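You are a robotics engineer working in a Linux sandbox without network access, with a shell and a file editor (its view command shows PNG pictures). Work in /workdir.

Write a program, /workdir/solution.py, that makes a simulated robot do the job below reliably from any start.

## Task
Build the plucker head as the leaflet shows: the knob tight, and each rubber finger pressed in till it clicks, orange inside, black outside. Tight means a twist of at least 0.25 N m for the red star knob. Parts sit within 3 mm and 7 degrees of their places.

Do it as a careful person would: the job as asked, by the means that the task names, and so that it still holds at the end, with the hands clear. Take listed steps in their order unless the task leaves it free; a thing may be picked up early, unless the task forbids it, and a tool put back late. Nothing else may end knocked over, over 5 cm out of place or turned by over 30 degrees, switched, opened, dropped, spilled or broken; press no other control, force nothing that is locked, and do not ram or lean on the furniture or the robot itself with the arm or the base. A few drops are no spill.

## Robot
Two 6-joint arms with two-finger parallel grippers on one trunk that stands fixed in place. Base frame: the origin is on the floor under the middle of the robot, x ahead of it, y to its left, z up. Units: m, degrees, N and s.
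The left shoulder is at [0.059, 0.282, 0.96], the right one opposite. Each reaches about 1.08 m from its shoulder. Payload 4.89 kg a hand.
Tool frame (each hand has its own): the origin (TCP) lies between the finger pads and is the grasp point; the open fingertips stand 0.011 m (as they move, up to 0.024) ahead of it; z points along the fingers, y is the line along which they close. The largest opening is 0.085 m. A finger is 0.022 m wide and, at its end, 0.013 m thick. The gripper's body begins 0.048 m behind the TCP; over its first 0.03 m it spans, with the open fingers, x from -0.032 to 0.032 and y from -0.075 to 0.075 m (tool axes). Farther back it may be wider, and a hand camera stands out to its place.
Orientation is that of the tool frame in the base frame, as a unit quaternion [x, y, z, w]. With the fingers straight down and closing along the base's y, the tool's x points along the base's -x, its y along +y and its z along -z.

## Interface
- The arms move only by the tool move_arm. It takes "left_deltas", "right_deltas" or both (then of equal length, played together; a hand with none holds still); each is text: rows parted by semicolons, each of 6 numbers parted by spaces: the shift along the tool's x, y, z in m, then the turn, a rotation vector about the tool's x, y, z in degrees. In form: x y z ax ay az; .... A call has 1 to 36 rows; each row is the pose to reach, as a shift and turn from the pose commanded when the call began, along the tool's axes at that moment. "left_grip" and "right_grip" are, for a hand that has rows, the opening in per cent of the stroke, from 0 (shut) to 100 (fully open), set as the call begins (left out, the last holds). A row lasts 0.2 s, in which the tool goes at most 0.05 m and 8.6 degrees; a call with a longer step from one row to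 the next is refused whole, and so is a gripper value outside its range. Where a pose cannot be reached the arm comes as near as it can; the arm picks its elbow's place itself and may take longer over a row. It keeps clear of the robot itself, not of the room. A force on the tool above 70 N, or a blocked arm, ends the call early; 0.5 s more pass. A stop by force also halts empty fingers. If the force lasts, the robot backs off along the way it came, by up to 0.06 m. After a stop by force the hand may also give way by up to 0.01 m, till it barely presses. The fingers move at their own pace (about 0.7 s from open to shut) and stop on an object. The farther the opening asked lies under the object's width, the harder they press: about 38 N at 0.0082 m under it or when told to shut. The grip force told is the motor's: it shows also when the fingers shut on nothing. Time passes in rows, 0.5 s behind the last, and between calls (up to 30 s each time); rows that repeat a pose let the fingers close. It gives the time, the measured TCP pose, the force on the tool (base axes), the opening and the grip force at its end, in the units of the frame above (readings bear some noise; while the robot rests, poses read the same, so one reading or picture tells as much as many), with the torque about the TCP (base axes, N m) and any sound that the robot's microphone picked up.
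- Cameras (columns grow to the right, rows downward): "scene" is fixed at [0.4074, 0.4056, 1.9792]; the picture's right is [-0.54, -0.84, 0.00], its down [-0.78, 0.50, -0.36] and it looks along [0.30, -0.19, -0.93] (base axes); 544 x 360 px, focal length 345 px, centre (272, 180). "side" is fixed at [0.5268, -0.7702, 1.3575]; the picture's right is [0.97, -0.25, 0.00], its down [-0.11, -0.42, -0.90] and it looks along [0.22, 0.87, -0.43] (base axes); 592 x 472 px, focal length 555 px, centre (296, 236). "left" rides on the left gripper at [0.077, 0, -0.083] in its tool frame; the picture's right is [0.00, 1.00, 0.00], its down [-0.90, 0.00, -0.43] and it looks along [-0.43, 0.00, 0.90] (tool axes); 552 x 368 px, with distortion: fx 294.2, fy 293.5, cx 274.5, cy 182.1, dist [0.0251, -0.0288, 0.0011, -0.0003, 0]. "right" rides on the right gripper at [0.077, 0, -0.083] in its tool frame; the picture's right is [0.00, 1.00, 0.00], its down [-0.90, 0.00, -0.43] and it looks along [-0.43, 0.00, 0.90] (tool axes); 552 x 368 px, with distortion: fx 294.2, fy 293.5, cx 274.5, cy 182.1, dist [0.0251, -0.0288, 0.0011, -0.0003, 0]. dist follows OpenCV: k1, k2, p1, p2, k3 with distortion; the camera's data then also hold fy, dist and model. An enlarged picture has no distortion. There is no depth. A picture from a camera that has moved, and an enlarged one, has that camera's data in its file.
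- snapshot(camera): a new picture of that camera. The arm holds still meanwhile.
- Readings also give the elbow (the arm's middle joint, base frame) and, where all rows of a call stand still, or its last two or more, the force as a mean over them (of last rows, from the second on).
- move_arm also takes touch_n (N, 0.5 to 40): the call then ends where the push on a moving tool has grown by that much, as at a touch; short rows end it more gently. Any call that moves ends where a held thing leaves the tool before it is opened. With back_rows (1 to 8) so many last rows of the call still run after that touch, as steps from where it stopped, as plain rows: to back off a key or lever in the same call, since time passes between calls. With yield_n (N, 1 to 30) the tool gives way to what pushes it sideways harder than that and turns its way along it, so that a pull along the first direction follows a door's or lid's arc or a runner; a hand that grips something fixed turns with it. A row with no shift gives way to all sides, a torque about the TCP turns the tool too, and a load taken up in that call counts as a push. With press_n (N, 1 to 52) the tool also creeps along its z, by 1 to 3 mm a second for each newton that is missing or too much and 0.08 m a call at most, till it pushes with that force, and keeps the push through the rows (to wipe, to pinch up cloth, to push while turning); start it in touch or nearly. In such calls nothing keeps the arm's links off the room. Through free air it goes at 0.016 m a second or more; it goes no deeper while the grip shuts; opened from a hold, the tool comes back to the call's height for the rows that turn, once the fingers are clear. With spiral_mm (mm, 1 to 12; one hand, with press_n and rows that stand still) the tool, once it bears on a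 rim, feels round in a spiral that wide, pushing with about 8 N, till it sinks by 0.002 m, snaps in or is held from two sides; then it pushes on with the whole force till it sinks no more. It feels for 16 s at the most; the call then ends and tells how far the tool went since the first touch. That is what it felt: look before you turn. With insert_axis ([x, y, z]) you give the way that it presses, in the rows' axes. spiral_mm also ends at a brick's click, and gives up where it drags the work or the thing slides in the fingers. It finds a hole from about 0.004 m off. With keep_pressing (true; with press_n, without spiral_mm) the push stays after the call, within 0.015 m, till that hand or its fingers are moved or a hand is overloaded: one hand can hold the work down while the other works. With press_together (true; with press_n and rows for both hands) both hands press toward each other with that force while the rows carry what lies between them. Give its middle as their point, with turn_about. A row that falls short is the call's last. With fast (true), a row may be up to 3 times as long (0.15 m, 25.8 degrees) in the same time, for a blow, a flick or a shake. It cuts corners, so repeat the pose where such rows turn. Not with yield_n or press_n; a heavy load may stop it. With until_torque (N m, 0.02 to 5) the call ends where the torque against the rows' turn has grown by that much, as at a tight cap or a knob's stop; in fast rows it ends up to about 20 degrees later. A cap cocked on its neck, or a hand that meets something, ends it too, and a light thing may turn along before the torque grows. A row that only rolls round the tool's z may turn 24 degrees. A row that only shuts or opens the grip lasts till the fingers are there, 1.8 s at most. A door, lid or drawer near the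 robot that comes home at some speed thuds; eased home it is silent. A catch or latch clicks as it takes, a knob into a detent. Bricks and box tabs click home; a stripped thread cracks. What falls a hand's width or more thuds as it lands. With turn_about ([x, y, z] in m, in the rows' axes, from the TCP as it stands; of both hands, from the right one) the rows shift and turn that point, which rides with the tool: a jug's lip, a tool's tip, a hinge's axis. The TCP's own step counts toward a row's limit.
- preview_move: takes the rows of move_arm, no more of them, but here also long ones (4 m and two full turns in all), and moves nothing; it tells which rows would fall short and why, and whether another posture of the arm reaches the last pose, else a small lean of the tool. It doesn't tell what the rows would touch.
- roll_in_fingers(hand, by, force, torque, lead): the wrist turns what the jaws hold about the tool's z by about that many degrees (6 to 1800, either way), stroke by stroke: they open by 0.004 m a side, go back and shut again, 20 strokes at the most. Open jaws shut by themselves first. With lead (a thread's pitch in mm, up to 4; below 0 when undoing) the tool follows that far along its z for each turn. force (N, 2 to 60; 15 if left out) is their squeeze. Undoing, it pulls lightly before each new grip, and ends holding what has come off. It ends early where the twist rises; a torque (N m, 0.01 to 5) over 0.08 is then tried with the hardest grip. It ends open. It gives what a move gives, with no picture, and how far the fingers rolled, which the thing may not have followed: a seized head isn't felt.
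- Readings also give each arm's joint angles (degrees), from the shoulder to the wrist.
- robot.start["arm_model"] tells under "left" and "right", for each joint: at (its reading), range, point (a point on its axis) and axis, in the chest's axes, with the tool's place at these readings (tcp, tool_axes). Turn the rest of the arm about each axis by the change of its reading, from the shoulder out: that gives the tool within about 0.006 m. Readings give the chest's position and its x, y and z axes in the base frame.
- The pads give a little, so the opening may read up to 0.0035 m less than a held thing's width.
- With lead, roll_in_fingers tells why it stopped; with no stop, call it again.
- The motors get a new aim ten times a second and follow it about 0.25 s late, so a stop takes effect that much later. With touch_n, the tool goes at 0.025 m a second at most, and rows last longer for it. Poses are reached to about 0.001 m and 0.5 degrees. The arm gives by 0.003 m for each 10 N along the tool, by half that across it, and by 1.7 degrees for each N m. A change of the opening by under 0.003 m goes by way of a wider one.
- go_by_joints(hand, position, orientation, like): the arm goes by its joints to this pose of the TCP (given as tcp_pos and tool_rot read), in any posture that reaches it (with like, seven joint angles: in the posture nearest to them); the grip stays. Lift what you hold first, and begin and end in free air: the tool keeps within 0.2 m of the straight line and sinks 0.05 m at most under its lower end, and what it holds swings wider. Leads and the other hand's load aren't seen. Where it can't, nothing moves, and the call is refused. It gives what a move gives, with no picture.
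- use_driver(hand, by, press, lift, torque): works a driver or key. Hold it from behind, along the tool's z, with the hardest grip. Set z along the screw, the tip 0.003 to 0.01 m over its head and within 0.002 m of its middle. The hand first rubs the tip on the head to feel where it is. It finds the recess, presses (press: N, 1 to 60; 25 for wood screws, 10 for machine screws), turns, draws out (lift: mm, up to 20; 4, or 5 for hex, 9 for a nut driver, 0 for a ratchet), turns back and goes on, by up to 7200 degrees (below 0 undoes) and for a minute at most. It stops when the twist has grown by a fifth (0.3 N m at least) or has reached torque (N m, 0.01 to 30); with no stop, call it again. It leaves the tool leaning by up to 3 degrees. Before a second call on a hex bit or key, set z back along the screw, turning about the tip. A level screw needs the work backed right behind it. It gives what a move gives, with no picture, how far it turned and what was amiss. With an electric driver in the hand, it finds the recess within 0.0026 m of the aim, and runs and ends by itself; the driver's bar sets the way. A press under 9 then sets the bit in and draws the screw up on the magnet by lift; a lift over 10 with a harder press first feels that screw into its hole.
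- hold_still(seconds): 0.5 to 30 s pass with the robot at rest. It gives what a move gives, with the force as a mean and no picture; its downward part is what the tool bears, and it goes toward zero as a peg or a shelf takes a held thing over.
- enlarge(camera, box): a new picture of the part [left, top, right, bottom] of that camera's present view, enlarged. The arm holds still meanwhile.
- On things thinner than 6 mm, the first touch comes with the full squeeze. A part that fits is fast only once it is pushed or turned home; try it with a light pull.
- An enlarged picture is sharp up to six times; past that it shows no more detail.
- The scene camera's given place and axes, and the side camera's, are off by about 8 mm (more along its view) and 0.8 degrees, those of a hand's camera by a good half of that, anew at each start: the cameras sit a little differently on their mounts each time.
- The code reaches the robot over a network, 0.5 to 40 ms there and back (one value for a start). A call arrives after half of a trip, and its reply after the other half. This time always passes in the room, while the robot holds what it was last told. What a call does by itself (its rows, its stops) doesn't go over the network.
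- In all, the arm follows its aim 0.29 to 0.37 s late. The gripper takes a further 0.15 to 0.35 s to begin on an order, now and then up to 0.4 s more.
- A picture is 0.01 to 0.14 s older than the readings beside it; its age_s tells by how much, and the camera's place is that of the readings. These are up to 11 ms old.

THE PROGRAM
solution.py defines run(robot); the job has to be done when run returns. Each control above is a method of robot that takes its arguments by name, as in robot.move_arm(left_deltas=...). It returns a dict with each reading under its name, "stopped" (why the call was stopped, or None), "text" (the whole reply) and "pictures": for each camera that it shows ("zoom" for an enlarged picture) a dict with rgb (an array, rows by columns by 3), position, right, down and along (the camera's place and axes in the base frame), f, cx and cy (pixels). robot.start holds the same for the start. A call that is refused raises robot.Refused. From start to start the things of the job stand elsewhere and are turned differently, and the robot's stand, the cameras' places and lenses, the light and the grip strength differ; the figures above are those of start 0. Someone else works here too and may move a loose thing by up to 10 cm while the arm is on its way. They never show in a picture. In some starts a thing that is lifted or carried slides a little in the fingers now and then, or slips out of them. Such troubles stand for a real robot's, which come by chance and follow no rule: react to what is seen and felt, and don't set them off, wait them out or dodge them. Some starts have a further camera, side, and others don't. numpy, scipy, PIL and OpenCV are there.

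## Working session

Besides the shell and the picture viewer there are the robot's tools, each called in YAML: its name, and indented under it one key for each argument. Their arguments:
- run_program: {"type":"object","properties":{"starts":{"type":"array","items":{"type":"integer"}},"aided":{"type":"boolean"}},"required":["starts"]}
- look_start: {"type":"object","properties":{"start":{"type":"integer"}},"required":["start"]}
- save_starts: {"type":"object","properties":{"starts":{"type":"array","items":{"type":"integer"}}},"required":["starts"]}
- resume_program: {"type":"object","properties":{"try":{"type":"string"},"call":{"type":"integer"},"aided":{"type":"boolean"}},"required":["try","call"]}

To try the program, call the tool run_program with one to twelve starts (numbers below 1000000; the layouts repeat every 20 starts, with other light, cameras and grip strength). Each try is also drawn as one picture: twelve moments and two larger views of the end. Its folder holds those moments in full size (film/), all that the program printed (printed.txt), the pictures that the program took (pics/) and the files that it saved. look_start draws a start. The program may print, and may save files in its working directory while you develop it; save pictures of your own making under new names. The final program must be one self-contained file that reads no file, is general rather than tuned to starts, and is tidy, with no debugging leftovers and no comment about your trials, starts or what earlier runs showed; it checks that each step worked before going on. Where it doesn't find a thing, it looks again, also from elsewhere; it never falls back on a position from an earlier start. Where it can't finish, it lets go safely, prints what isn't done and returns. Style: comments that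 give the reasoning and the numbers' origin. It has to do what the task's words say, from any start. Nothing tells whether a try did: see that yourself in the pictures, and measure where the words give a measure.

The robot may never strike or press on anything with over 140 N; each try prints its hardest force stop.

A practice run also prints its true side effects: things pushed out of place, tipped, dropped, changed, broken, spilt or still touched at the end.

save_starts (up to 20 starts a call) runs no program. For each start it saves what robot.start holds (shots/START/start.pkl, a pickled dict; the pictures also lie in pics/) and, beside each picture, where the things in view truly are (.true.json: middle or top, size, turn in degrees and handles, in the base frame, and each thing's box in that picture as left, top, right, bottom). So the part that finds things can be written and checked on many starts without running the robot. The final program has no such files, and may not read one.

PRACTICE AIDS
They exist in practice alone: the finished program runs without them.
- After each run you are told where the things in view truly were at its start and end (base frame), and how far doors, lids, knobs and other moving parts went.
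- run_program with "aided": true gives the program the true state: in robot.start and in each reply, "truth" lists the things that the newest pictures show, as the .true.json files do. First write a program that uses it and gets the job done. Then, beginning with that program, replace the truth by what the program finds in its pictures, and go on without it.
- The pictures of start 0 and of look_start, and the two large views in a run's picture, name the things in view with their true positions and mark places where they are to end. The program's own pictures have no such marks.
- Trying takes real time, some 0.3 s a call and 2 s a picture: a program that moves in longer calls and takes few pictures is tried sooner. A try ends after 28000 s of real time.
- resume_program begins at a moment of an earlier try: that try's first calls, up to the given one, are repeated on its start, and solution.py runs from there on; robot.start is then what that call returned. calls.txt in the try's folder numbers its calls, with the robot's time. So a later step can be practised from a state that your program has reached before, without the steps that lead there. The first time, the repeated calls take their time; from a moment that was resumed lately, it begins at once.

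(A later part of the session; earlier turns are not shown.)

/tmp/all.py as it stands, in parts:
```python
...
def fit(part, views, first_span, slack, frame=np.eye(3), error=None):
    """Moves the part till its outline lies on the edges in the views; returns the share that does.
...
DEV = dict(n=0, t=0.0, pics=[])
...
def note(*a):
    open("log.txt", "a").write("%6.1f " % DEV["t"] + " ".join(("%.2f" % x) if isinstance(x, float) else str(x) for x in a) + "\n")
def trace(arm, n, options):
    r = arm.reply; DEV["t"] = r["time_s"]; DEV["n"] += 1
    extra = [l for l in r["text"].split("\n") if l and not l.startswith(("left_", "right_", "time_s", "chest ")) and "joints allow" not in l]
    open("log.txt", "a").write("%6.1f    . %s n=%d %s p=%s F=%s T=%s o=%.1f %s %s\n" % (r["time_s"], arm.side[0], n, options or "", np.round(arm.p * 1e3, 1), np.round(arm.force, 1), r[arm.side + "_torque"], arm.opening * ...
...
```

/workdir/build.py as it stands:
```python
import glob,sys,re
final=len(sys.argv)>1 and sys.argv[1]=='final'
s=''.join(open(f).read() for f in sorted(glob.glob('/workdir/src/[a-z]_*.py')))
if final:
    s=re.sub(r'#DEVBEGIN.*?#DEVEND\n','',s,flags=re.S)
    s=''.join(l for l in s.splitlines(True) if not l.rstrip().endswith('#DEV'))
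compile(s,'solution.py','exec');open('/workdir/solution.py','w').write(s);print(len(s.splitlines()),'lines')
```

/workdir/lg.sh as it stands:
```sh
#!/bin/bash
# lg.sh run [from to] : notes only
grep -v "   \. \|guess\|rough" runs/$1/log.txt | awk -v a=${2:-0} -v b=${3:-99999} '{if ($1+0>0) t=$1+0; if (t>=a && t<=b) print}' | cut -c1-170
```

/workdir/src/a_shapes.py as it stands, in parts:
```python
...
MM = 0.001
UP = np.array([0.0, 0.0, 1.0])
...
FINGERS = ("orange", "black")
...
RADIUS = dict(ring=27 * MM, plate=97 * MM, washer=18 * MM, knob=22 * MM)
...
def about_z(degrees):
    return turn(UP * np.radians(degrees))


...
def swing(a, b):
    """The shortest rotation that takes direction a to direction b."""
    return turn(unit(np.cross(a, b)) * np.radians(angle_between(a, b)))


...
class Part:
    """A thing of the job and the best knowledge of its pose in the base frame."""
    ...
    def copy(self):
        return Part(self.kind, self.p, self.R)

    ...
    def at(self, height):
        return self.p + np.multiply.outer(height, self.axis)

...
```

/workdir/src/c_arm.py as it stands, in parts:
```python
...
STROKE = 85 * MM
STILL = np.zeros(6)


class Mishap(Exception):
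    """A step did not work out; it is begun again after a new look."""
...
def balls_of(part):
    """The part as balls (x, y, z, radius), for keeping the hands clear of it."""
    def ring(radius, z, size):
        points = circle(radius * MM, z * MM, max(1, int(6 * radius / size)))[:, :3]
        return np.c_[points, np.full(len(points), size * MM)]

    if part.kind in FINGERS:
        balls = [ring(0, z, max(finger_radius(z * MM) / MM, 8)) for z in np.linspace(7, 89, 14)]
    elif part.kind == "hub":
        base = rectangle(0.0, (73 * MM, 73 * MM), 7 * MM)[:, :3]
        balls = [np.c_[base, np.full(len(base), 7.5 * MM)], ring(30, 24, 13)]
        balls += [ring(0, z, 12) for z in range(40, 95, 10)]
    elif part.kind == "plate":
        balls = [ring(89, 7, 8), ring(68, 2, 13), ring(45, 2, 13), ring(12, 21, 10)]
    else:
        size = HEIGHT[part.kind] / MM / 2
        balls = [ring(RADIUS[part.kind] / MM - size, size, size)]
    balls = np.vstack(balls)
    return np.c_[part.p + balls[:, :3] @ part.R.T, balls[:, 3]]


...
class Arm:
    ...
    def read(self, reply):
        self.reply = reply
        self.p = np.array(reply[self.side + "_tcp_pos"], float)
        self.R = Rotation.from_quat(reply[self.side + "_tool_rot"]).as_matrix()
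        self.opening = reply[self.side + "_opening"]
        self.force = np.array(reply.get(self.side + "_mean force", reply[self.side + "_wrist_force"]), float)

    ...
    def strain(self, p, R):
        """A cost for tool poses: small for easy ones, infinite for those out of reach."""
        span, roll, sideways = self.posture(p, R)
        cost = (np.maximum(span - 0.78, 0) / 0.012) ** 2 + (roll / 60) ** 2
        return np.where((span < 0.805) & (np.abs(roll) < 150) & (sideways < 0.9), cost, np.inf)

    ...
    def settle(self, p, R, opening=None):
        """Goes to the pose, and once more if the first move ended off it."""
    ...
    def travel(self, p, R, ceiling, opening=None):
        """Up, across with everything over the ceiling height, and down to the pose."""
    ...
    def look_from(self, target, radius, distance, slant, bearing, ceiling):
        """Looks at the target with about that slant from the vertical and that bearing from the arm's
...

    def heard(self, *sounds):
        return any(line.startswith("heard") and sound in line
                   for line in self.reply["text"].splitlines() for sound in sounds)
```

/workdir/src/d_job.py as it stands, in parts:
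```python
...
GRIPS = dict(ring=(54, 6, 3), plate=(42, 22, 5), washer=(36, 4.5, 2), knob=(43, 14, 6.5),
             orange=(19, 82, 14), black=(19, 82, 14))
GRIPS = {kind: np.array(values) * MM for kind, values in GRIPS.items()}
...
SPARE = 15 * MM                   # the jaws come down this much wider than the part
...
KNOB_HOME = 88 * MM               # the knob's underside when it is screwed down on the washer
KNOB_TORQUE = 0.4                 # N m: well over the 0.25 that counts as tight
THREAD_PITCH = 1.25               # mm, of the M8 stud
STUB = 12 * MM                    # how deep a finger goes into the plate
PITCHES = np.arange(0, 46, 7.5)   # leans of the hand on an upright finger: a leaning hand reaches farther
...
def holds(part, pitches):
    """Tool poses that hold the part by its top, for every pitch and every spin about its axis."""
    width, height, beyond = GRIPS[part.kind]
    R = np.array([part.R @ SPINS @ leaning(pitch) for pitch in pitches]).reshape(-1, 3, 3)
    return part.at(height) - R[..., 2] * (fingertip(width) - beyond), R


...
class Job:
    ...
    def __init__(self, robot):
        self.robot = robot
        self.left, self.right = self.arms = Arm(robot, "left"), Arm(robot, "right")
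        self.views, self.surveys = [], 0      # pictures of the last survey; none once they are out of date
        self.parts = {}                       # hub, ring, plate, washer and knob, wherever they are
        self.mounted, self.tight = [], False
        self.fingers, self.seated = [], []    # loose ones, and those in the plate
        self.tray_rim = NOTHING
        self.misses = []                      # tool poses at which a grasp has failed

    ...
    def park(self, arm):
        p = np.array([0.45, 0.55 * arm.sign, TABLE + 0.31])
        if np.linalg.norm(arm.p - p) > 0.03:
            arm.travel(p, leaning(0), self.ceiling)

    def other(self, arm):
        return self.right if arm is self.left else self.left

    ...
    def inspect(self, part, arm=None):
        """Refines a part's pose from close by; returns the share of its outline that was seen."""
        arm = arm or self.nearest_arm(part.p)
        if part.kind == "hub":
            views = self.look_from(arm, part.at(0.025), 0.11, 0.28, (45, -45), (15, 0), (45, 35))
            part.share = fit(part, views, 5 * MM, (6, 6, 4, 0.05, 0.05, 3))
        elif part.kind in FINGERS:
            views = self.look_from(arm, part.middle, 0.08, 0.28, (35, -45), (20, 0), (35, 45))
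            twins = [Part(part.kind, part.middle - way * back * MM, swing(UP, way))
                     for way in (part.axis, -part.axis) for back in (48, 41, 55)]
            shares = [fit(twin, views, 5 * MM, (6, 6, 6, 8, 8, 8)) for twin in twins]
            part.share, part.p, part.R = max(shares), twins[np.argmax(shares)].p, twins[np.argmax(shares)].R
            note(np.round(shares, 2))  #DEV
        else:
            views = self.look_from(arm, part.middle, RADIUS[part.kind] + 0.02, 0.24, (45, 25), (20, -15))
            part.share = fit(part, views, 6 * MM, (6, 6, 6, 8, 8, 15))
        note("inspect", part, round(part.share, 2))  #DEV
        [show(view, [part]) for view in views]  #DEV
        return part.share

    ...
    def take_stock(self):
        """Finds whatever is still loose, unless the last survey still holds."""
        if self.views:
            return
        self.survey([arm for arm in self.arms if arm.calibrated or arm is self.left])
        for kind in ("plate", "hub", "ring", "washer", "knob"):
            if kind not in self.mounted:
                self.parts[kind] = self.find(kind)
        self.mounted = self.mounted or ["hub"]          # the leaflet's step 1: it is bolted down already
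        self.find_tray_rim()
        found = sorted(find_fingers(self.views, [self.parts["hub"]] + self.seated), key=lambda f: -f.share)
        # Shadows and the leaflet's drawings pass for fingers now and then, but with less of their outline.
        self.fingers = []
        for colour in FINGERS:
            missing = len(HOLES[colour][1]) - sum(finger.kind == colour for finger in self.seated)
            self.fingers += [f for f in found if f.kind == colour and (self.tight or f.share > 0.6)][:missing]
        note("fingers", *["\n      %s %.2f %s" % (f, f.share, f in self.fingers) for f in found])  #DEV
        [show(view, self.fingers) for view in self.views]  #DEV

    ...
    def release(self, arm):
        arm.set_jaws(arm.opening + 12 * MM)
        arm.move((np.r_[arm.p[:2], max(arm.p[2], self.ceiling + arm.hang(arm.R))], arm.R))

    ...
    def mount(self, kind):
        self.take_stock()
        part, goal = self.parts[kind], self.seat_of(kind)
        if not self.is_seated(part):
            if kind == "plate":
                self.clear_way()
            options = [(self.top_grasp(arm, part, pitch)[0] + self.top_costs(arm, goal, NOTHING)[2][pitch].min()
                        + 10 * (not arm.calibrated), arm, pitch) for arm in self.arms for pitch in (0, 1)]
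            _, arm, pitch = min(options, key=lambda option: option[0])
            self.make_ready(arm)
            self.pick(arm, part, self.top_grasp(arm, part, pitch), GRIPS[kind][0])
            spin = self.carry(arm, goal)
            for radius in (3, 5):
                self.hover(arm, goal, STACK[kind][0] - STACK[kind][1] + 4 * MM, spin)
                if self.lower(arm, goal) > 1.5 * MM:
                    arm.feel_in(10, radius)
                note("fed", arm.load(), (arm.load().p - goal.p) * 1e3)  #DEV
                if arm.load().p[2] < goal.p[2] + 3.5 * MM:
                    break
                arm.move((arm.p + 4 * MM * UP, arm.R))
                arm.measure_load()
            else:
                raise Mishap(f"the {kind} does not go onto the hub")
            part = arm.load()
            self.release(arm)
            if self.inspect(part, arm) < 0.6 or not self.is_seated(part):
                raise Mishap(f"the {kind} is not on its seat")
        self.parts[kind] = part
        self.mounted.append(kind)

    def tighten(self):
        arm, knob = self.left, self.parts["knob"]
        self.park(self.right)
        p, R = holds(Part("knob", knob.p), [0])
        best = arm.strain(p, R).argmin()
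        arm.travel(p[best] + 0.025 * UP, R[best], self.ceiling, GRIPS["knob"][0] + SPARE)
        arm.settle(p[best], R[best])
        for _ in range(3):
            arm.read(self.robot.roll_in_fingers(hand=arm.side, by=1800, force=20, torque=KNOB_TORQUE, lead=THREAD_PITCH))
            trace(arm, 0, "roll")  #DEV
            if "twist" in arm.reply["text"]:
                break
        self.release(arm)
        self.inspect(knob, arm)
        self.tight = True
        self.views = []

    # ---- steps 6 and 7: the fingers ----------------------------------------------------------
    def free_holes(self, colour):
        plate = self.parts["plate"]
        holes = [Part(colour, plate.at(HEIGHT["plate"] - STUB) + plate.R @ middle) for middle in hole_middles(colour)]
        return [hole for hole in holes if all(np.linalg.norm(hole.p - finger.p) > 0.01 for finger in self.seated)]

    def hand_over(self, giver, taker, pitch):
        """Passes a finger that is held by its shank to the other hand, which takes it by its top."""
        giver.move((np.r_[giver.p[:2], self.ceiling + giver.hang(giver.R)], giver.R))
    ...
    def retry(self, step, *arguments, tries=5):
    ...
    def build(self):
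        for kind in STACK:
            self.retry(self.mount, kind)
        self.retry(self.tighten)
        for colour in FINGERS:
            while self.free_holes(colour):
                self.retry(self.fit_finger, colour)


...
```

run_program:
  starts: [41,43,46]

```text
start 41: the program ran to its end; ended at 789 s after 422 calls; force stops 0; side effects: none; picture: runs/016_start41/film.png
truly, at the start (base frame, m): plucker hub middle [0.73, 0.073, 0.891], turned -93.0 degrees; blue seal ring middle [0.687, 0.46, 0.85], turned -90.0 degrees; white finger plate middle [0.832, 0.375, 0.859], turned -70.0 degrees; brass washer middle [0.628, 0.368, 0.844], turned -127.0 degrees; red star knob middle [0.653, 0.226, 0.853], turned -38.0 degrees; black rubber finger middle [0.858, -0.017, 0.888], turned 137.0 degrees; black rubber finger middle [0.637, -0.243, 0.888], turned -113.0 degrees; black rubber finger middle [0.642, -0.347, 0.888], turned -161.0 degrees; black rubber finger middle [0.785, -0.369, 0.888], turned -24.0 degrees; black rubber finger middle [0.762, -0.31, 0.894], turned -90.0 degrees; black rubber finger middle [0.632, -0.079, 0.888], turned 79.0 degrees; black rubber finger middle [0.824, -0.19, 0.894], turned -90.0 degrees; black rubber finger middle [0.709, -0.076, 0.888], turned 6.0 degrees; orange rubber finger middle [0.835, -0.386, 0.888], turned -86.0 degrees; orange rubber finger middle [0.772, -0.075, 0.888], turned -137.0 degrees; orange rubber finger middle [0.762, -0.25, 0.894], turned -90.0 degrees
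truly, at the end (base frame, m): plucker hub middle [0.73, 0.073, 0.891], turned -93.0 degrees; blue seal ring middle [0.73, 0.073, 0.882], turned -143.0 degrees; white finger plate middle [0.73, 0.073, 0.903], turned -93.0 degrees; brass washer middle [0.73, 0.073, 0.923], turned -142.0 degrees; red star knob middle [0.73, 0.073, 0.938], turned -61.0 degrees; black rubber finger middle [0.803, 0.098, 0.939], turned 159.0 degrees; black rubber finger middle [0.8, 0.039, 0.939], turned -113.0 degrees; black rubber finger middle [0.697, 0.003, 0.939], turned -131.0 degrees; black rubber finger middle [0.658, 0.047, 0.939], turned 14.0 degrees; black rubber finger middle [0.661, 0.106, 0.939], turned -105.0 degrees; black rubber finger middle [0.764, 0.142, 0.939], turned 109.0 degrees; black rubber finger middle [0.756, 0.0, 0.939], turned -113.0 degrees; black rubber finger middle [0.705, 0.145, 0.939], turned 22.0 degrees; orange rubber finger middle [0.776, 0.07, 0.939], turned -48.0 degrees; orange rubber finger middle [0.733, 0.119, 0.939], turned -107.0 degrees; orange rubber finger middle [0.684, 0.075, 0.939], turned -59.0 degrees

start 43: the program ran to its end; ended at 856 s after 444 calls; force stops 0; side effects: none; picture: runs/016_start43/film.png
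truly, at the start (base frame, m): plucker hub middle [0.74, -0.028, 0.891], turned -89.0 degrees; blue seal ring middle [0.819, 0.473, 0.846], turned -164.0 degrees; white finger plate middle [0.832, 0.275, 0.859], turned -70.0 degrees; brass washer middle [0.688, 0.094, 0.844], turned 25.0 degrees; red star knob middle [0.671, 0.231, 0.854], turned 174.0 degrees; black rubber finger middle [0.649, -0.145, 0.888], turned -61.0 degrees; black rubber finger middle [0.7, -0.35, 0.894], turned -90.0 degrees; black rubber finger middle [0.636, -0.499, 0.888], turned 92.0 degrees; black rubber finger middle [0.839, -0.519, 0.888], turned 9.0 degrees; black rubber finger middle [0.623, -0.318, 0.888], turned -107.0 degrees; black rubber finger middle [0.628, -0.234, 0.888], turned -102.0 degrees; black rubber finger middle [0.809, -0.166, 0.888], turned 174.0 degrees; black rubber finger middle [0.824, -0.35, 0.894], turned -90.0 degrees; orange rubber finger middle [0.859, -0.139, 0.888], turned 73.0 degrees; orange rubber finger middle [0.76, -0.145, 0.888], turned -55.0 degrees; orange rubber finger middle [0.685, -0.53, 0.888], turned -29.0 degrees
truly, at the end (base frame, m): plucker hub middle [0.74, -0.028, 0.891], turned -89.0 degrees; blue seal ring middle [0.739, -0.028, 0.882], turned 159.0 degrees; white finger plate middle [0.74, -0.028, 0.903], turned -90.0 degrees; brass washer middle [0.74, -0.027, 0.923], turned 54.0 degrees; red star knob middle [0.74, -0.028, 0.938], turned 111.0 degrees; black rubber finger middle [0.769, 0.044, 0.939], turned -46.0 degrees; black rubber finger middle [0.711, -0.099, 0.939], turned -68.0 degrees; black rubber finger middle [0.669, -0.057, 0.939], turned 145.0 degrees; black rubber finger middle [0.811, 0.002, 0.939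], turned 74.0 degrees; black rubber finger middle [0.669, 0.002, 0.939], turned -114.0 degrees; black rubber finger middle [0.811, -0.057, 0.939], turned -104.0 degrees; black rubber finger middle [0.71, 0.044, 0.939], turned 159.0 degrees; black rubber finger middle [0.77, -0.099, 0.939], turned -83.0 degrees; orange rubber finger middle [0.786, -0.027, 0.939], turned 80.0 degrees; orange rubber finger middle [0.694, -0.028, 0.939], turned -25.0 degrees; orange rubber finger middle [0.74, 0.018, 0.939], turned 11.0 degrees

start 46: the program ran to its end; ended at 830 s after 429 calls; force stops 0; side effects: none; picture: runs/016_start46/film.png
truly, at the start (base frame, m): plucker hub middle [0.731, 0.08, 0.891], turned 91.0 degrees; blue seal ring middle [0.687, 0.41, 0.85], turned -90.0 degrees; white finger plate middle [0.832, 0.325, 0.859], turned -70.0 degrees; brass washer middle [0.671, 0.51, 0.844], turned 57.0 degrees; red star knob middle [0.687, 0.243, 0.854], turned -90.0 degrees; black rubber finger middle [0.771, -0.038, 0.888], turned -142.0 degrees; black rubber finger middle [0.691, -0.098, 0.888], turned -115.0 degrees; black rubber finger middle [0.631, -0.148, 0.888], turned -93.0 degrees; black rubber finger middle [0.85, 0.024, 0.888], turned -122.0 degrees; black rubber finger middle [0.752, -0.431, 0.888], turned -8.0 degrees; black rubber finger middle [0.804, -0.169, 0.894], turned -78.0 degrees; black rubber finger middle [0.759, -0.09, 0.888], turned -28.0 degrees; black rubber finger middle [0.709, -0.439, 0.888], turned -94.0 degrees; orange rubber finger middle [0.668, -0.04, 0.888], turned 14.0 degrees; orange rubber finger middle [0.839, -0.413, 0.888], turned -81.0 degrees; orange rubber finger middle [0.848,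 -0.058, 0.888], turned 22.0 degrees
truly, at the end (base frame, m): plucker hub middle [0.731, 0.08, 0.891], turned 91.0 degrees; blue seal ring middle [0.731, 0.08, 0.882], turned -150.0 degrees; white finger plate middle [0.732, 0.08, 0.903], turned -90.0 degrees; brass washer middle [0.732, 0.08, 0.923], turned 12.0 degrees; red star knob middle [0.731, 0.08, 0.938], turned -118.0 degrees; black rubber finger middle [0.803, 0.11, 0.939], turned -157.0 degrees; black rubber finger middle [0.761, 0.151, 0.939], turned -70.0 degrees; black rubber finger middle [0.702, 0.151, 0.939], turned -63.0 degrees; black rubber finger middle [0.661, 0.05, 0.939], turned -175.0 degrees; black rubber finger middle [0.703, 0.009, 0.939], turned 37.0 degrees; black rubber finger middle [0.661, 0.109, 0.939], turned -100.0 degrees; black rubber finger middle [0.803, 0.051, 0.939], turned -43.0 degrees; black rubber finger middle [0.762, 0.009, 0.939], turned -94.0 degrees; orange rubber finger middle [0.778, 0.08, 0.939], turned 29.0 degrees; orange rubber finger middle [0.686, 0.08, 0.939], turned -43.0 degrees; orange rubber finger middle [0.732, 0.126, 0.939], turned 37.0 degrees
```

View /workdir/runs/016_start41/film.png

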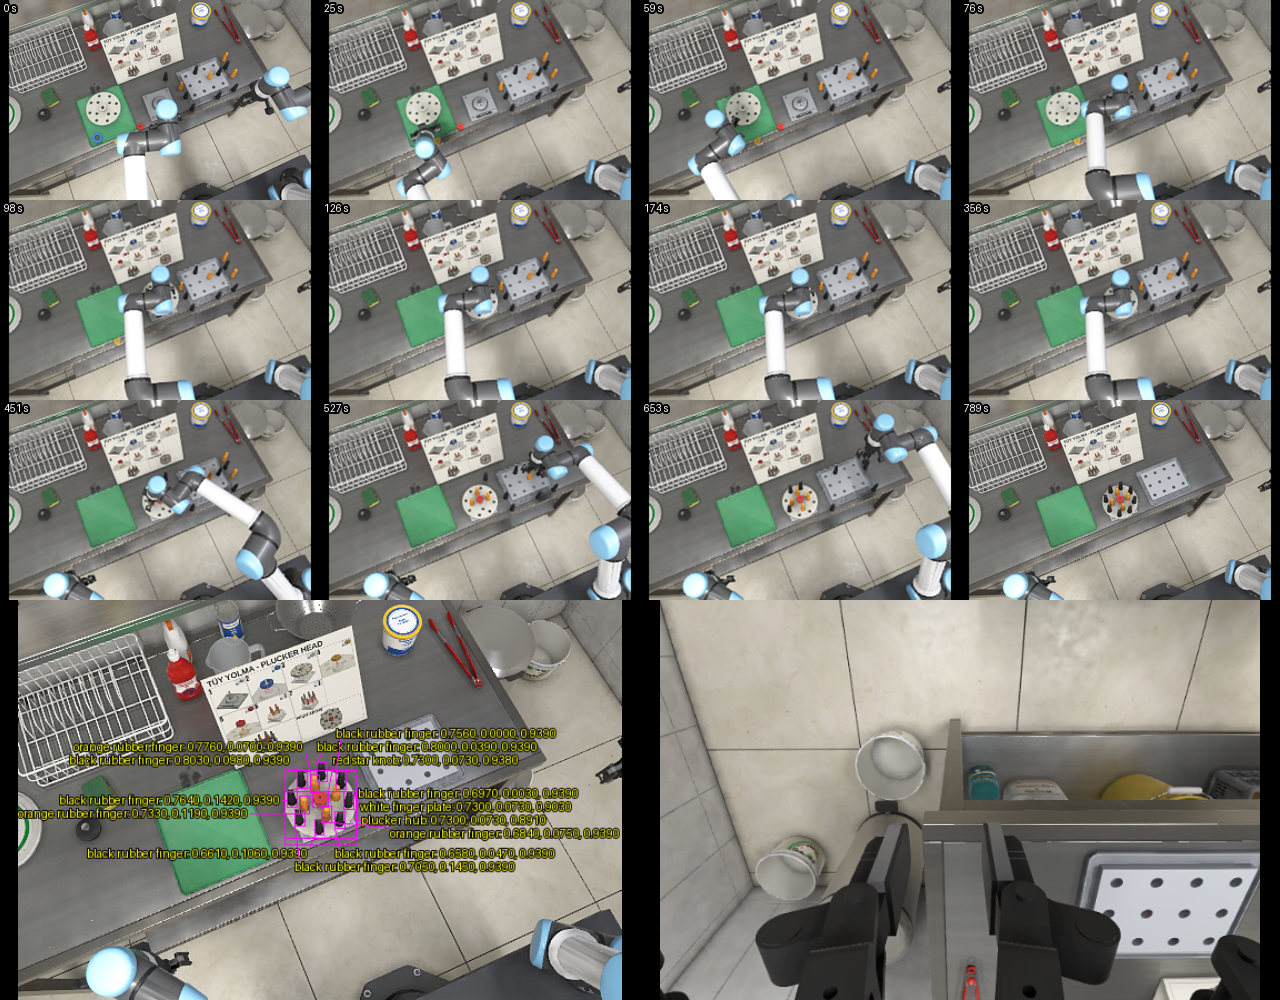

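```bash
cd /workdir; grep -h "roll" runs/016_start4*/log.txt | cut -c1-900; ./lg.sh 016_start41 150 480
```

```text
 253.1    . l n=0 roll p=[729.4  73.1 961.4] F=[-0.3 -0.3 -0. ] T=[0.02, -0.01, 0.02] o=60.9  ['fingers rolled: 1050.0', 'strokes: 7']
 319.4    . l n=0 roll p=[729.8  72.9 958.8] F=[-0.3  0.3 -0.2] T=[-0.04, -0.05, -0.01] o=60.9  ['fingers rolled: 900.0', 'strokes: 6']
 356.2    . l n=0 roll p=[730.4  73.3 957.7] F=[ 0.2  0.1 -0. ] T=[-0.01, -0.02, 0.0] o=60.9 the twist at the wrist rose to the torque asked for ['fingers rolled: 229.0', 'strokes: 4', 'stopped: the twist at the wrist rose to the torque asked for']
 283.7    . l n=0 roll p=[739.7 -28.  960.9] F=[0.2 0.2 0.1] T=[-0.03, -0.01, 0.01] o=61.1  ['fingers rolled: 1050.0', 'strokes: 7']
 348.6    . l n=0 roll p=[739.7 -27.9 959.8] F=[-0.1  0.   0. ] T=[-0.01, 0.0, 0.04] o=61.1  ['fingers rolled: 900.0', 'strokes: 6']
 385.6    . l n=0 roll p=[739.7 -27.8 959.6] F=[0.  0.1 0.1] T=[0.05, -0.02, 0.01] o=61.8 the twist at the wrist rose to the torque asked for ['fingers rolled: 229.0', 'strokes: 4', 'stopped: the twist at the wrist rose to the torque asked for']
 266.1    . l n=0 roll p=[731.3  80.4 962.2] F=[-0.   0.2  0.2] T=[0.0, 0.0, 0.0] o=62.1  ['fingers rolled: 1050.0', 'strokes: 7']
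 334.8    . l n=0 roll p=[731.6  80.5 959.4] F=[ 0.2 -0.2  0. ] T=[0.01, -0.03, 0.02] o=62.0  ['fingers rolled: 900.0', 'strokes: 6']
 372.9    . l n=0 roll p=[732.1  80.5 958.8] F=[0.2 0.  0.2] T=[0.01, -0.02, 0.02] o=61.2 the twist at the wrist rose to the torque asked for ['fingers rolled: 225.0', 'strokes: 4', 'stopped: the twist at the wrist rose to the torque asked for']
 150.7 in hand knob [0.83] [ 0.   -0.48  0.24] [ 0.15 -1.33  0.49]
 174.1 fed knob [729.4  72.7 933.6] tilt 0.9 yaw 28.7 [-0.39  0.13 -1.37]
 181.5 inspect knob [729.5  72.7 935. ] tilt 0.3 yaw 29.3 0.93
 362.2 inspect knob [728.7  72.1 931.5] tilt 7.5 yaw 36.3 0.21
 366.4 inspect plate [730.   72.3 888.6] tilt 0.1 yaw -3.1 0.93
 381.3 calibrate right 0.95 plate [730.6  71.7 888.4] tilt 0.1 yaw -3.1 [-5.06  4.65 -4.09] [-0.25  0.09  0.3 ]
 408.3 tray [792.5 375.    0. ] [290. 270.] 90.00
 408.3 fingers 
      black [859.1 -17.4 839.1] tilt 0.2 yaw -0.0 0.94 True 
      black [709.6 -76.2 839.4] tilt 0.2 yaw -0.0 0.93 True 
      orange [ 723.8 -385.5  839.7] tilt 0.2 yaw -0.0 0.92 True 
      orange [ 763.2 -250.2  846.3] tilt 0.8 yaw -0.0 0.90 True 
      black [ 637.9 -243.3  838.6] tilt 0.3 yaw 0.0 0.88 True 
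      orange [772.5 -75.2 840.2] tilt 0.2 yaw -0.0 0.87 True 
      black [632.3 -79.3 839.3] tilt 0.2 yaw 0.0 0.87 True 
      black [ 643.  -347.7  838.6] tilt 0.1 yaw 0.0 0.86 True 
      black [ 763.5 -310.5  845.4] tilt 0.4 yaw 0.0 0.84 True 
      black [ 825.4 -190.3  845.7] tilt 0.5 yaw -0.0 0.83 True 
      black [ 786.  -369.5  839.1] tilt 0.3 yaw 0.0 0.80 True 
      orange [ 836.  -386.4  839.9] tilt 0.3 yaw -0.0 0.75 True 
      black [949.7 671.4 838.8] tilt 41.8 yaw -171.1 0.50 False 
      black [600.  386.5 905.7] tilt 124.3 yaw 71.2 0.47 False 
      black [612.4  96.3 881.8] tilt 51.9 yaw -104.4 0.47 False
 408.3 pairs [(0, 3, 0.1), (1, 2, 0.0), (2, 1, 0.6), (3, 0, 0.6)]
 408.3 CHOICE orange [772.5 -75.2 840.2] tilt 0.2 yaw -0.0 -> orange [732.5 118.  890.6] tilt 0.0 yaw 0.0 right 7.50 None
 432.3 last look right orange [772.1 -76.1 840.8] tilt 0.3 yaw -0.0 0.90 [-0.52 -1.02  0.56] cost 0.10
 438.7 delivery right orange [732.5 118.  890.6] tilt 0.0 yaw 0.0 cost 0.40 spin 30
 442.1 in hand orange [0.86] [ 0.07  1.74 -0.38] [-2.26 -0.56  1.11]
 444.4 in hand orange [0.81] [-0.07  0.17 -0.01] [ 0.06  0.19 -0.04]
 449.9 fed orange [732.7 117.5 891.1] tilt 0.2 yaw 28.9 [ 0.25 -0.55  0.47]
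 452.1 pairs [(0, 2, 0.2), (1, 1, 0.0), (2, 0, 0.6)]
 452.1 CHOICE orange [ 836.  -386.4  839.9] tilt 0.3 yaw -0.0 -> orange [775.8  69.8 890.6] tilt 0.0 yaw 0.0 right 15.00 None
 458.7 last look right orange [ 835.1 -387.4  840.8] tilt 0.3 yaw -0.0 0.85 [-0.87 -0.99  0.86] cost 0.30
 466.1 delivery right orange [775.8  69.8 890.6] tilt 0.0 yaw 0.0 cost 0.00 spin 28
 471.0 in hand orange [0.87] [ 0.55 -0.93  0.03] [ 0.15 -0.71 -0.16]
 474.3 in hand orange [0.84] [-0.11  0.26  0.24] [-0.35  0.03  0.36]
 478.3 fed orange [776.7  69.2 891. ] tilt 1.1 yaw 37.0 [ 0.93 -0.64  0.45]
```

```bash
cd /workdir && python3 - <<'EOF'
p='/workdir/src/d_job.py';s=open(p).read()
a=s.index("    def tighten(self):");b=s.index("    # ---- steps 6 and 7")
s=s[:a]+'''    def tighten(self, knob):
        """Screws the knob down till the wrist feels the torque, and sees that it has come home."""
        p, R = holds(Part("knob", knob.p), [0])
        arm = min(self.arms, key=lambda arm: arm.strain(p, R).min() + 10 * (not arm.calibrated))
        best = arm.strain(p, R).argmin()
        self.park(self.other(arm))
        arm.travel(p[best] + 0.02 * UP, R[best], self.ceiling, GRIPS["knob"][0] + SPARE)
        arm.settle(p[best], R[best])
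        # Six turns bring it down; a call rolls about half of that before its time is up.
        tight = any("torque asked for" in arm.roll(1800, KNOB_TORQUE) for _ in range(6))
        self.release(arm)
        knob.p[2] = self.parts["hub"].p[2] + KNOB_HOME
        if not tight or self.inspect(knob, arm) < 0.6 or knob.p[2] > self.parts["hub"].p[2] + KNOB_HOME + 2.5 * MM:
            raise Mishap("the knob is not down and tight")

'''+s[b:]
s=s.replace("""        self.parts[kind] = part
        self.mounted.append(kind)
""","""        self.parts[kind] = part
        if kind == "knob":
            self.tighten(part)
            self.views = []             # the fingers have yet to be surveyed with both cameras
        self.mounted.append(kind)
""")
s=s.replace("        self.retry(self.tighten)\n","")
s=s.replace("self.mounted, self.tight = [], False","self.mounted = []")
s=s.replace("(self.tight or f.share > 0.6)",'("knob" in self.mounted or f.share > 0.6)')
s=s.replace("THREAD_PITCH = 1.25               # mm, of the M8 stud\n","")
a=s.index("        if part.kind == \"hub\":\n            views = self.look_from(arm, part.at(0.025)");b=s.index("        note(\"inspect\"")
s=s[:a]+'''        guesses = [part.copy()]
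        if part.kind == "hub":
            views = self.look_from(arm, part.at(0.025), 0.11, 0.28, (45, -45), (15, 0), (45, 35))
            slack = 6, 6, 4, 0.05, 0.05, 3
        elif part.kind in FINGERS:      # either end may be the foot
            views = self.look_from(arm, part.middle, 0.08, 0.28, (35, -45), (20, 0), (35, 45))
            guesses = [Part(part.kind, part.middle - way * back * MM, swing(UP, way))
                       for way in (part.axis, -part.axis) for back in (48, 41, 55)]
            slack = 6, 6, 6, 8, 8, 8
        else:
            views = self.look_from(arm, part.middle, RADIUS[part.kind] + 0.02, 0.24, (45, 25), (20, -15))
            if part.kind == "knob":     # its lobes may have turned
                guesses += [Part("knob", part.p, part.R @ about_z(yaw)) for yaw in (15, 30, 45)]
            slack = 6, 6, 6, 8, 8, 15
        shares = [fit(guess, views, 6 * MM, slack) for guess in guesses]
        best = guesses[np.argmax(shares)]
        part.share, part.p, part.R = fit(best, views, 2 * MM, slack), best.p, best.R
        note(np.round(shares, 2))  #DEV
'''+s[b:]
s=s.replace("""        part.share, part.p, part.R = fit(best, views, 2 * MM, slack), best.p, best.R
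""","""        part.share = fit(best, views, 2 * MM, slack)
        part.p, part.R = best.p, best.R
""")
open(p,'w').write(s)
p='/workdir/src/c_arm.py';s=open(p).read()
s=s.replace("""    def heard(self""","""    def roll(self, degrees, torque):
        \"\"\"Turns the knob between the jaws along its thread; returns why that stopped.\"\"\"
        self.read(self.robot.roll_in_fingers(hand=self.side, by=degrees, force=20, torque=torque, lead=THREAD_PITCH))
        trace(self, 0, "roll")  #DEV
        return self.reply["stopped"] or ""

    def heard(self""")
s=s.replace("STILL = np.zeros(6)\n","STILL = np.zeros(6)\nTHREAD_PITCH = 1.25               # mm, of the hub's M8 stud\n")
open(p,'w').write(s)
EOF
python3 build.py
```

```text
1329 lines
```

run_program:
  starts: [42,45,47,50,51,57]

```text
start 42: the program ran to its end; ended at 899 s after 488 calls; force stops 0; side effects: none; picture: runs/017_start42/film.png
truly, at the start (base frame, m): plucker hub middle [0.806, 0.169, 0.891], turned 86.0 degrees; blue seal ring middle [0.736, 0.593, 0.846], turned -84.0 degrees; white finger plate middle [0.816, 0.418, 0.859], turned -71.0 degrees; brass washer middle [0.668, 0.421, 0.848], turned -91.0 degrees; red star knob middle [0.637, 0.197, 0.85], turned 18.0 degrees; black rubber finger middle [0.639, -0.192, 0.888], turned 132.0 degrees; black rubber finger middle [0.818, -0.384, 0.888], turned -94.0 degrees; black rubber finger middle [0.674, -0.338, 0.888], turned -19.0 degrees; black rubber finger middle [0.842, 0.051, 0.888], turned -49.0 degrees; black rubber finger middle [0.744, -0.02, 0.888], turned 107.0 degrees; black rubber finger middle [0.641, -0.254, 0.888], turned -144.0 degrees; black rubber finger middle [0.739, -0.336, 0.888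], turned -177.0 degrees; black rubber finger middle [0.91, -0.147, 0.855], turned 55.0 degrees; orange rubber finger middle [0.812, -0.002, 0.888], turned -70.0 degrees; orange rubber finger middle [0.638, 0.071, 0.888], turned -159.0 degrees; orange rubber finger middle [0.782, -0.315, 0.888], turned 8.0 degrees
truly, at the end (base frame, m): plucker hub middle [0.806, 0.169, 0.891], turned 86.0 degrees; blue seal ring middle [0.806, 0.169, 0.882], turned -159.0 degrees; white finger plate middle [0.806, 0.169, 0.903], turned -93.0 degrees; brass washer middle [0.806, 0.169, 0.923], turned -113.0 degrees; red star knob middle [0.806, 0.169, 0.938], turned -6.0 degrees; black rubber finger middle [0.876, 0.136, 0.939], turned 124.0 degrees; black rubber finger middle [0.734, 0.143, 0.939], turned -49.0 degrees; black rubber finger middle [0.78, 0.241, 0.939], turned -19.0 degrees; black rubber finger middle [0.737, 0.202, 0.939], turned -131.0 degrees; black rubber finger middle [0.832, 0.096, 0.939], turned 114.0 degrees; black rubber finger middle [0.879, 0.195, 0.939], turned -62.0 degrees; black rubber finger middle [0.773, 0.099, 0.939], turned -132.0 degrees; black rubber finger middle [0.839, 0.238, 0.939], turned -130.0 degrees; orange rubber finger middle [0.852, 0.167, 0.939], turned -55.0 degrees; orange rubber finger middle [0.808, 0.215, 0.939], turned -149.0 degrees; orange rubber finger middle [0.804, 0.123, 0.939], turned 38.0 degrees

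start 45: the program ran to its end; ended at 854 s after 466 calls; force stops 0; side effects: none; picture: runs/017_start45/film.png
truly, at the start (base frame, m): plucker hub middle [0.779, 0.113, 0.891], turned -174.0 degrees; blue seal ring middle [0.7, 0.63, 0.846], turned 146.0 degrees; white finger plate middle [0.882, 0.425, 0.859], turned -70.0 degrees; brass washer middle [0.681, 0.274, 0.844], turned 169.0 degrees; red star knob middle [0.907, 0.219, 0.85], turned -85.0 degrees; black rubber finger middle [0.676, -0.245, 0.888], turned 139.0 degrees; black rubber finger middle [0.96, -0.158, 0.855], turned 88.0 degrees; black rubber finger middle [0.674, -0.162, 0.888], turned -123.0 degrees; black rubber finger middle [0.812, -0.14, 0.894], turned -90.0 degrees; black rubber finger middle [0.795, -0.358, 0.888], turned 92.0 degrees; black rubber finger middle [0.826, 0.248, 0.888], turned -107.0 degrees; black rubber finger middle [0.905, 0.017, 0.888], turned -8.0 degrees; black rubber finger middle [0.809, -0.011, 0.888], turned 15.0 degrees; orange rubber finger middle [0.738, -0.382, 0.888], turned -99.0 degrees; orange rubber finger middle [0.904, 0.139, 0.888], turned 95.0 degrees; orange rubber finger middle [0.712, -0.332, 0.888], turned 119.0 degrees
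truly, at the end (base frame, m): plucker hub middle [0.779, 0.113, 0.891], turned -174.0 degrees; blue seal ring middle [0.778, 0.113, 0.882], turned 95.0 degrees; white finger plate middle [0.779, 0.113, 0.903], turned -84.0 degrees; brass washer middle [0.78, 0.112, 0.923], turned -179.0 degrees; red star knob middle [0.779, 0.113, 0.938], turned -157.0 degrees; black rubber finger middle [0.815, 0.045, 0.939], turned 148.0 degrees; black rubber finger middle [0.742, 0.181, 0.939], turned 137.0 degrees; black rubber finger middle [0.852, 0.091, 0.939], turned -119.0 degrees; black rubber finger middle [0.711, 0.077, 0.939], turned -67.0 degrees; black rubber finger middle [0.757, 0.039, 0.939], turned 122.0 degrees; black rubber finger middle [0.801, 0.187, 0.939], turned -99.0 degrees; black rubber finger middle [0.847, 0.149, 0.939], turned 30.0 degrees; black rubber finger middle [0.705, 0.135, 0.939], turned -38.0 degrees; orange rubber finger middle [0.783, 0.067, 0.939], turned -54.0 degrees; orange rubber finger middle [0.825, 0.118, 0.939], turned 88.0 degrees; orange rubber finger middle [0.733, 0.108, 0.939], turned 155.0 degrees
the jaws did not close on the washer part alone

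start 47: the program ran to its end; ended at 932 s after 502 calls; force stops 0; side effects: none; picture: runs/017_start47/film.png
truly, at the start (base frame, m): plucker hub middle [0.79, 0.1, 0.891], turned 166.0 degrees; blue seal ring middle [0.687, 0.46, 0.85], turned -90.0 degrees; white finger plate middle [0.832, 0.375, 0.859], turned -70.0 degrees; brass washer middle [0.638, 0.527, 0.844], turned -176.0 degrees; red star knob middle [0.687, 0.293, 0.854], turned -90.0 degrees; black rubber finger middle [0.802, -0.429, 0.888], turned 123.0 degrees; black rubber finger middle [0.905, -0.14, 0.87], turned 36.0 degrees; black rubber finger middle [0.703, -0.379, 0.888], turned 71.0 degrees; black rubber finger middle [0.842, -0.05, 0.888], turned 19.0 degrees; black rubber finger middle [0.624, -0.015, 0.888], turned -116.0 degrees; black rubber finger middle [0.623, -0.132, 0.888], turned -119.0 degrees; black rubber finger middle [0.773, -0.076, 0.888], turned 159.0 degrees; black rubber finger middle [0.625, -0.31, 0.888], turned 7.0 degrees; orange rubber finger middle [0.627, 0.101, 0.888], turned 36.0 degrees; orange rubber finger middle [0.678, -0.06, 0.888], turned 54.0 degrees; orange rubber finger middle [0.665, -0.437, 0.888], turned 89.0 degrees
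truly, at the end (base frame, m): plucker hub middle [0.79, 0.1, 0.891], turned 166.0 degrees; blue seal ring middle [0.791, 0.1, 0.882], turned -135.0 degrees; white finger plate middle [0.791, 0.1, 0.903], turned -104.0 degrees; brass washer middle [0.79, 0.1, 0.923], turned -168.0 degrees; red star knob middle [0.79, 0.1, 0.938], turned -127.0 degrees; black rubber finger middle [0.745, 0.038, 0.939], turned 153.0 degrees; black rubber finger middle [0.779, 0.176, 0.939], turned -3.0 degrees; black rubber finger middle [0.714, 0.089, 0.939], turned 108.0 degrees; black rubber finger middle [0.867, 0.112, 0.939], turned 36.0 degrees; black rubber finger middle [0.729, 0.146, 0.939], turned -116.0 degrees; black rubber finger middle [0.836, 0.162, 0.939], turned -82.0 degrees; black rubber finger middle [0.802, 0.024, 0.939], turned 144.0 degrees; black rubber finger middle [0.852, 0.054, 0.939], turned 0.0 degrees; orange rubber finger middle [0.746, 0.111, 0.939], turned 37.0 degrees; orange rubber finger middle [0.835, 0.089, 0.939], turned 65.0 degrees; orange rubber finger middle [0.779, 0.055, 0.939], turned 125.0 degrees

start 50: the program ran to its end; ended at 1011 s after 564 calls; force stops 0; side effects: none; picture: runs/017_start50/film.png
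truly, at the start (base frame, m): plucker hub middle [0.704, -0.01, 0.891], turned -78.0 degrees; blue seal ring middle [0.776, 0.464, 0.846], turned -126.0 degrees; white finger plate middle [0.832, 0.275, 0.859], turned -70.0 degrees; brass washer middle [0.62, 0.211, 0.844], turned 152.0 degrees; red star knob middle [0.687, 0.193, 0.854], turned -90.0 degrees; black rubber finger middle [0.697, -0.231, 0.894], turned -78.0 degrees; black rubber finger middle [0.839, -0.464, 0.888], turned 39.0 degrees; black rubber finger middle [0.638, -0.397, 0.888], turned -17.0 degrees; black rubber finger middle [0.765, -0.142, 0.888], turned 64.0 degrees; black rubber finger middle [0.934, -0.336, 0.855], turned -76.0 degrees; black rubber finger middle [0.847, -0.074, 0.888], turned -56.0 degrees; black rubber finger middle [0.83, -0.264, 0.894], turned -78.0 degrees; black rubber finger middle [0.894, -0.148, 0.859], turned 115.0 degrees; orange rubber finger middle [0.624, -0.222, 0.888], turned -80.0 degrees; orange rubber finger middle [0.847, 0.061, 0.888], turned -98.0 degrees; orange rubber finger middle [0.63, -0.323, 0.888], turned 155.0 degrees
truly, at the end (base frame, m): plucker hub middle [0.704, -0.01, 0.891], turned -78.0 degrees; blue seal ring middle [0.704, -0.01, 0.882], turned 166.0 degrees; white finger plate middle [0.703, -0.009, 0.903], turned -78.0 degrees; brass washer middle [0.705, -0.01, 0.923], turned 137.0 degrees; red star knob middle [0.704, -0.01, 0.938], turned -133.0 degrees; black rubber finger middle [0.64, -0.053, 0.939], turned -63.0 degrees; black rubber finger middle [0.689, -0.085, 0.939], turned 68.0 degrees; black rubber finger middle [0.747, -0.073, 0.939], turned -2.0 degrees; black rubber finger middle [0.717, 0.066, 0.939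], turned 80.0 degrees; black rubber finger middle [0.779, -0.023, 0.939], turned -82.0 degrees; black rubber finger middle [0.767, 0.034, 0.939], turned -26.0 degrees; black rubber finger middle [0.66, 0.054, 0.939], turned -70.0 degrees; black rubber finger middle [0.628, 0.004, 0.939], turned 150.0 degrees; orange rubber finger middle [0.748, 0.0, 0.939], turned -65.0 degrees; orange rubber finger middle [0.694, 0.036, 0.939], turned -105.0 degrees; orange rubber finger middle [0.713, -0.054, 0.939], turned 178.0 degrees
the jaws did not close on the black part alone
the jaws did not close on the black part alone

start 51: the program ran to its end; ended at 1141 s after 643 calls; force stops 0; side effects: none; picture: runs/017_start51/film.png
truly, at the start (base frame, m): plucker hub middle [0.838, 0.138, 0.891], turned 82.0 degrees; blue seal ring middle [0.737, 0.51, 0.85], turned -90.0 degrees; white finger plate middle [0.882, 0.425, 0.859], turned -70.0 degrees; brass washer middle [0.897, 0.622, 0.844], turned 30.0 degrees; red star knob middle [0.682, 0.351, 0.853], turned -166.0 degrees; black rubber finger middle [0.689, 0.024, 0.888], turned 178.0 degrees; black rubber finger middle [0.68, -0.169, 0.888], turned -122.0 degrees; black rubber finger middle [0.679, -0.277, 0.888], turned 15.0 degrees; black rubber finger middle [0.96, -0.279, 0.855], turned 102.0 degrees; black rubber finger middle [0.888, -0.337, 0.888], turned -98.0 degrees; black rubber finger middle [0.689, -0.353, 0.888], turned 96.0 degrees; black rubber finger middle [0.874, -0.14, 0.894], turned -90.0 degrees; black rubber finger middle [0.915, 0.004, 0.854], turned -22.0 degrees; orange rubber finger middle [0.825, -0.395, 0.888], turned 109.0 degrees; orange rubber finger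 middle [0.835, -0.014, 0.888], turned -80.0 degrees; orange rubber finger middle [0.678, -0.082, 0.888], turned 107.0 degrees
truly, at the end (base frame, m): plucker hub middle [0.838, 0.138, 0.891], turned 82.0 degrees; blue seal ring middle [0.837, 0.138, 0.882], turned -128.0 degrees; white finger plate middle [0.837, 0.138, 0.903], turned -98.0 degrees; brass washer middle [0.838, 0.138, 0.923], turned 2.0 degrees; red star knob middle [0.838, 0.138, 0.938], turned 152.0 degrees; black rubber finger middle [0.857, 0.064, 0.939], turned 163.0 degrees; black rubber finger middle [0.876, 0.205, 0.939], turned -62.0 degrees; black rubber finger middle [0.904, 0.099, 0.939], turned -1.0 degrees; black rubber finger middle [0.818, 0.213, 0.939], turned 103.0 degrees; black rubber finger middle [0.763, 0.119, 0.939], turned -68.0 degrees; black rubber finger middle [0.798, 0.072, 0.939], turned 125.0 degrees; black rubber finger middle [0.771, 0.177, 0.939], turned -83.0 degrees; black rubber finger middle [0.912, 0.158, 0.939], turned 38.0 degrees; orange rubber finger middle [0.831, 0.093, 0.939], turned 146.0 degrees; orange rubber finger middle [0.883, 0.132, 0.939], turned -66.0 degrees; orange rubber finger middle [0.844, 0.184, 0.939], turned 129.0 degrees
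no black finger is to be seen
the jaws did not close on the black part alone
the jaws did not close on the black part alone
the jaws did not close on the black part alone

start 57: the program ran to its end; ended at 831 s after 412 calls; force stops 0; side effects: plucker amber4 is still touched; picture: runs/017_start57/film.png
truly, at the start (base frame, m): plucker hub middle [0.905, 0.212, 0.891], turned 110.0 degrees; blue seal ring middle [0.791, 0.559, 0.85], turned -91.0 degrees; white finger plate middle [0.933, 0.47, 0.859], turned -71.0 degrees; brass washer middle [0.863, 0.682, 0.844], turned -155.0 degrees; red star knob middle [0.768, 0.411, 0.855], turned -104.0 degrees; black rubber finger middle [0.8, -0.03, 0.894], turned -90.0 degrees; black rubber finger middle [0.739, -0.018, 0.888], turned -160.0 degrees; black rubber finger middle [0.785, 0.041, 0.888], turned -7.0 degrees; black rubber finger middle [0.875, 0.04, 0.888], turned -179.0 degrees; black rubber finger middle [0.912, -0.294, 0.889], turned -170.0 degrees; black rubber finger middle [0.742, -0.085, 0.888], turned -52.0 degrees; black rubber finger middle [0.922, 0.061, 0.888], turned -98.0 degrees; black rubber finger middle [0.808, -0.288, 0.888], turned -145.0 degrees; orange rubber finger middle [0.725, -0.147, 0.888], turned 173.0 degrees; orange rubber finger middle [0.739, -0.285, 0.888], turned 58.0 degrees; orange rubber finger middle [0.725, -0.199, 0.888], turned -146.0 degrees
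truly, at the end (base frame, m): plucker hub middle [0.905, 0.212, 0.891], turned 110.0 degrees; blue seal ring middle [0.904, 0.212, 0.882], turned -121.0 degrees; white finger plate middle [0.905, 0.212, 0.903], turned -70.0 degrees; brass washer middle [0.905, 0.212, 0.923], turned 166.0 degrees; red star knob middle [0.905, 0.212, 0.938], turned 153.0 degrees; black rubber finger middle [0.8, -0.03, 0.894], turned -90.0 degrees; black rubber finger middle [0.739, -0.018, 0.888], turned -160.0 degrees; black rubber finger middle [0.785, 0.041, 0.888], turned -7.0 degrees; black rubber finger middle [0.875, 0.04, 0.888], turned -179.0 degrees; black rubber finger middle [0.832, -0.284, 0.857], turned -139.0 degrees; black rubber finger middle [0.742, -0.085, 0.888], turned -52.0 degrees; black rubber finger middle [0.922, 0.061, 0.888], turned -98.0 degrees; black rubber finger middle [0.808, -0.288, 0.888], turned -145.0 degrees; orange rubber finger middle [0.861, 0.196, 0.939], turned -164.0 degrees; orange rubber finger middle [0.948, 0.228, 0.939], turned 95.0 degrees; orange rubber finger middle [0.92, 0.169, 0.939], turned -101.0 degrees
no orange finger is to be seen
the jaws met something beside the orange part
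the jaws did not close on the orange part alone
the jaws did not close on the orange part alone
the jaws did not close on the orange part alone
not done: gave up
```

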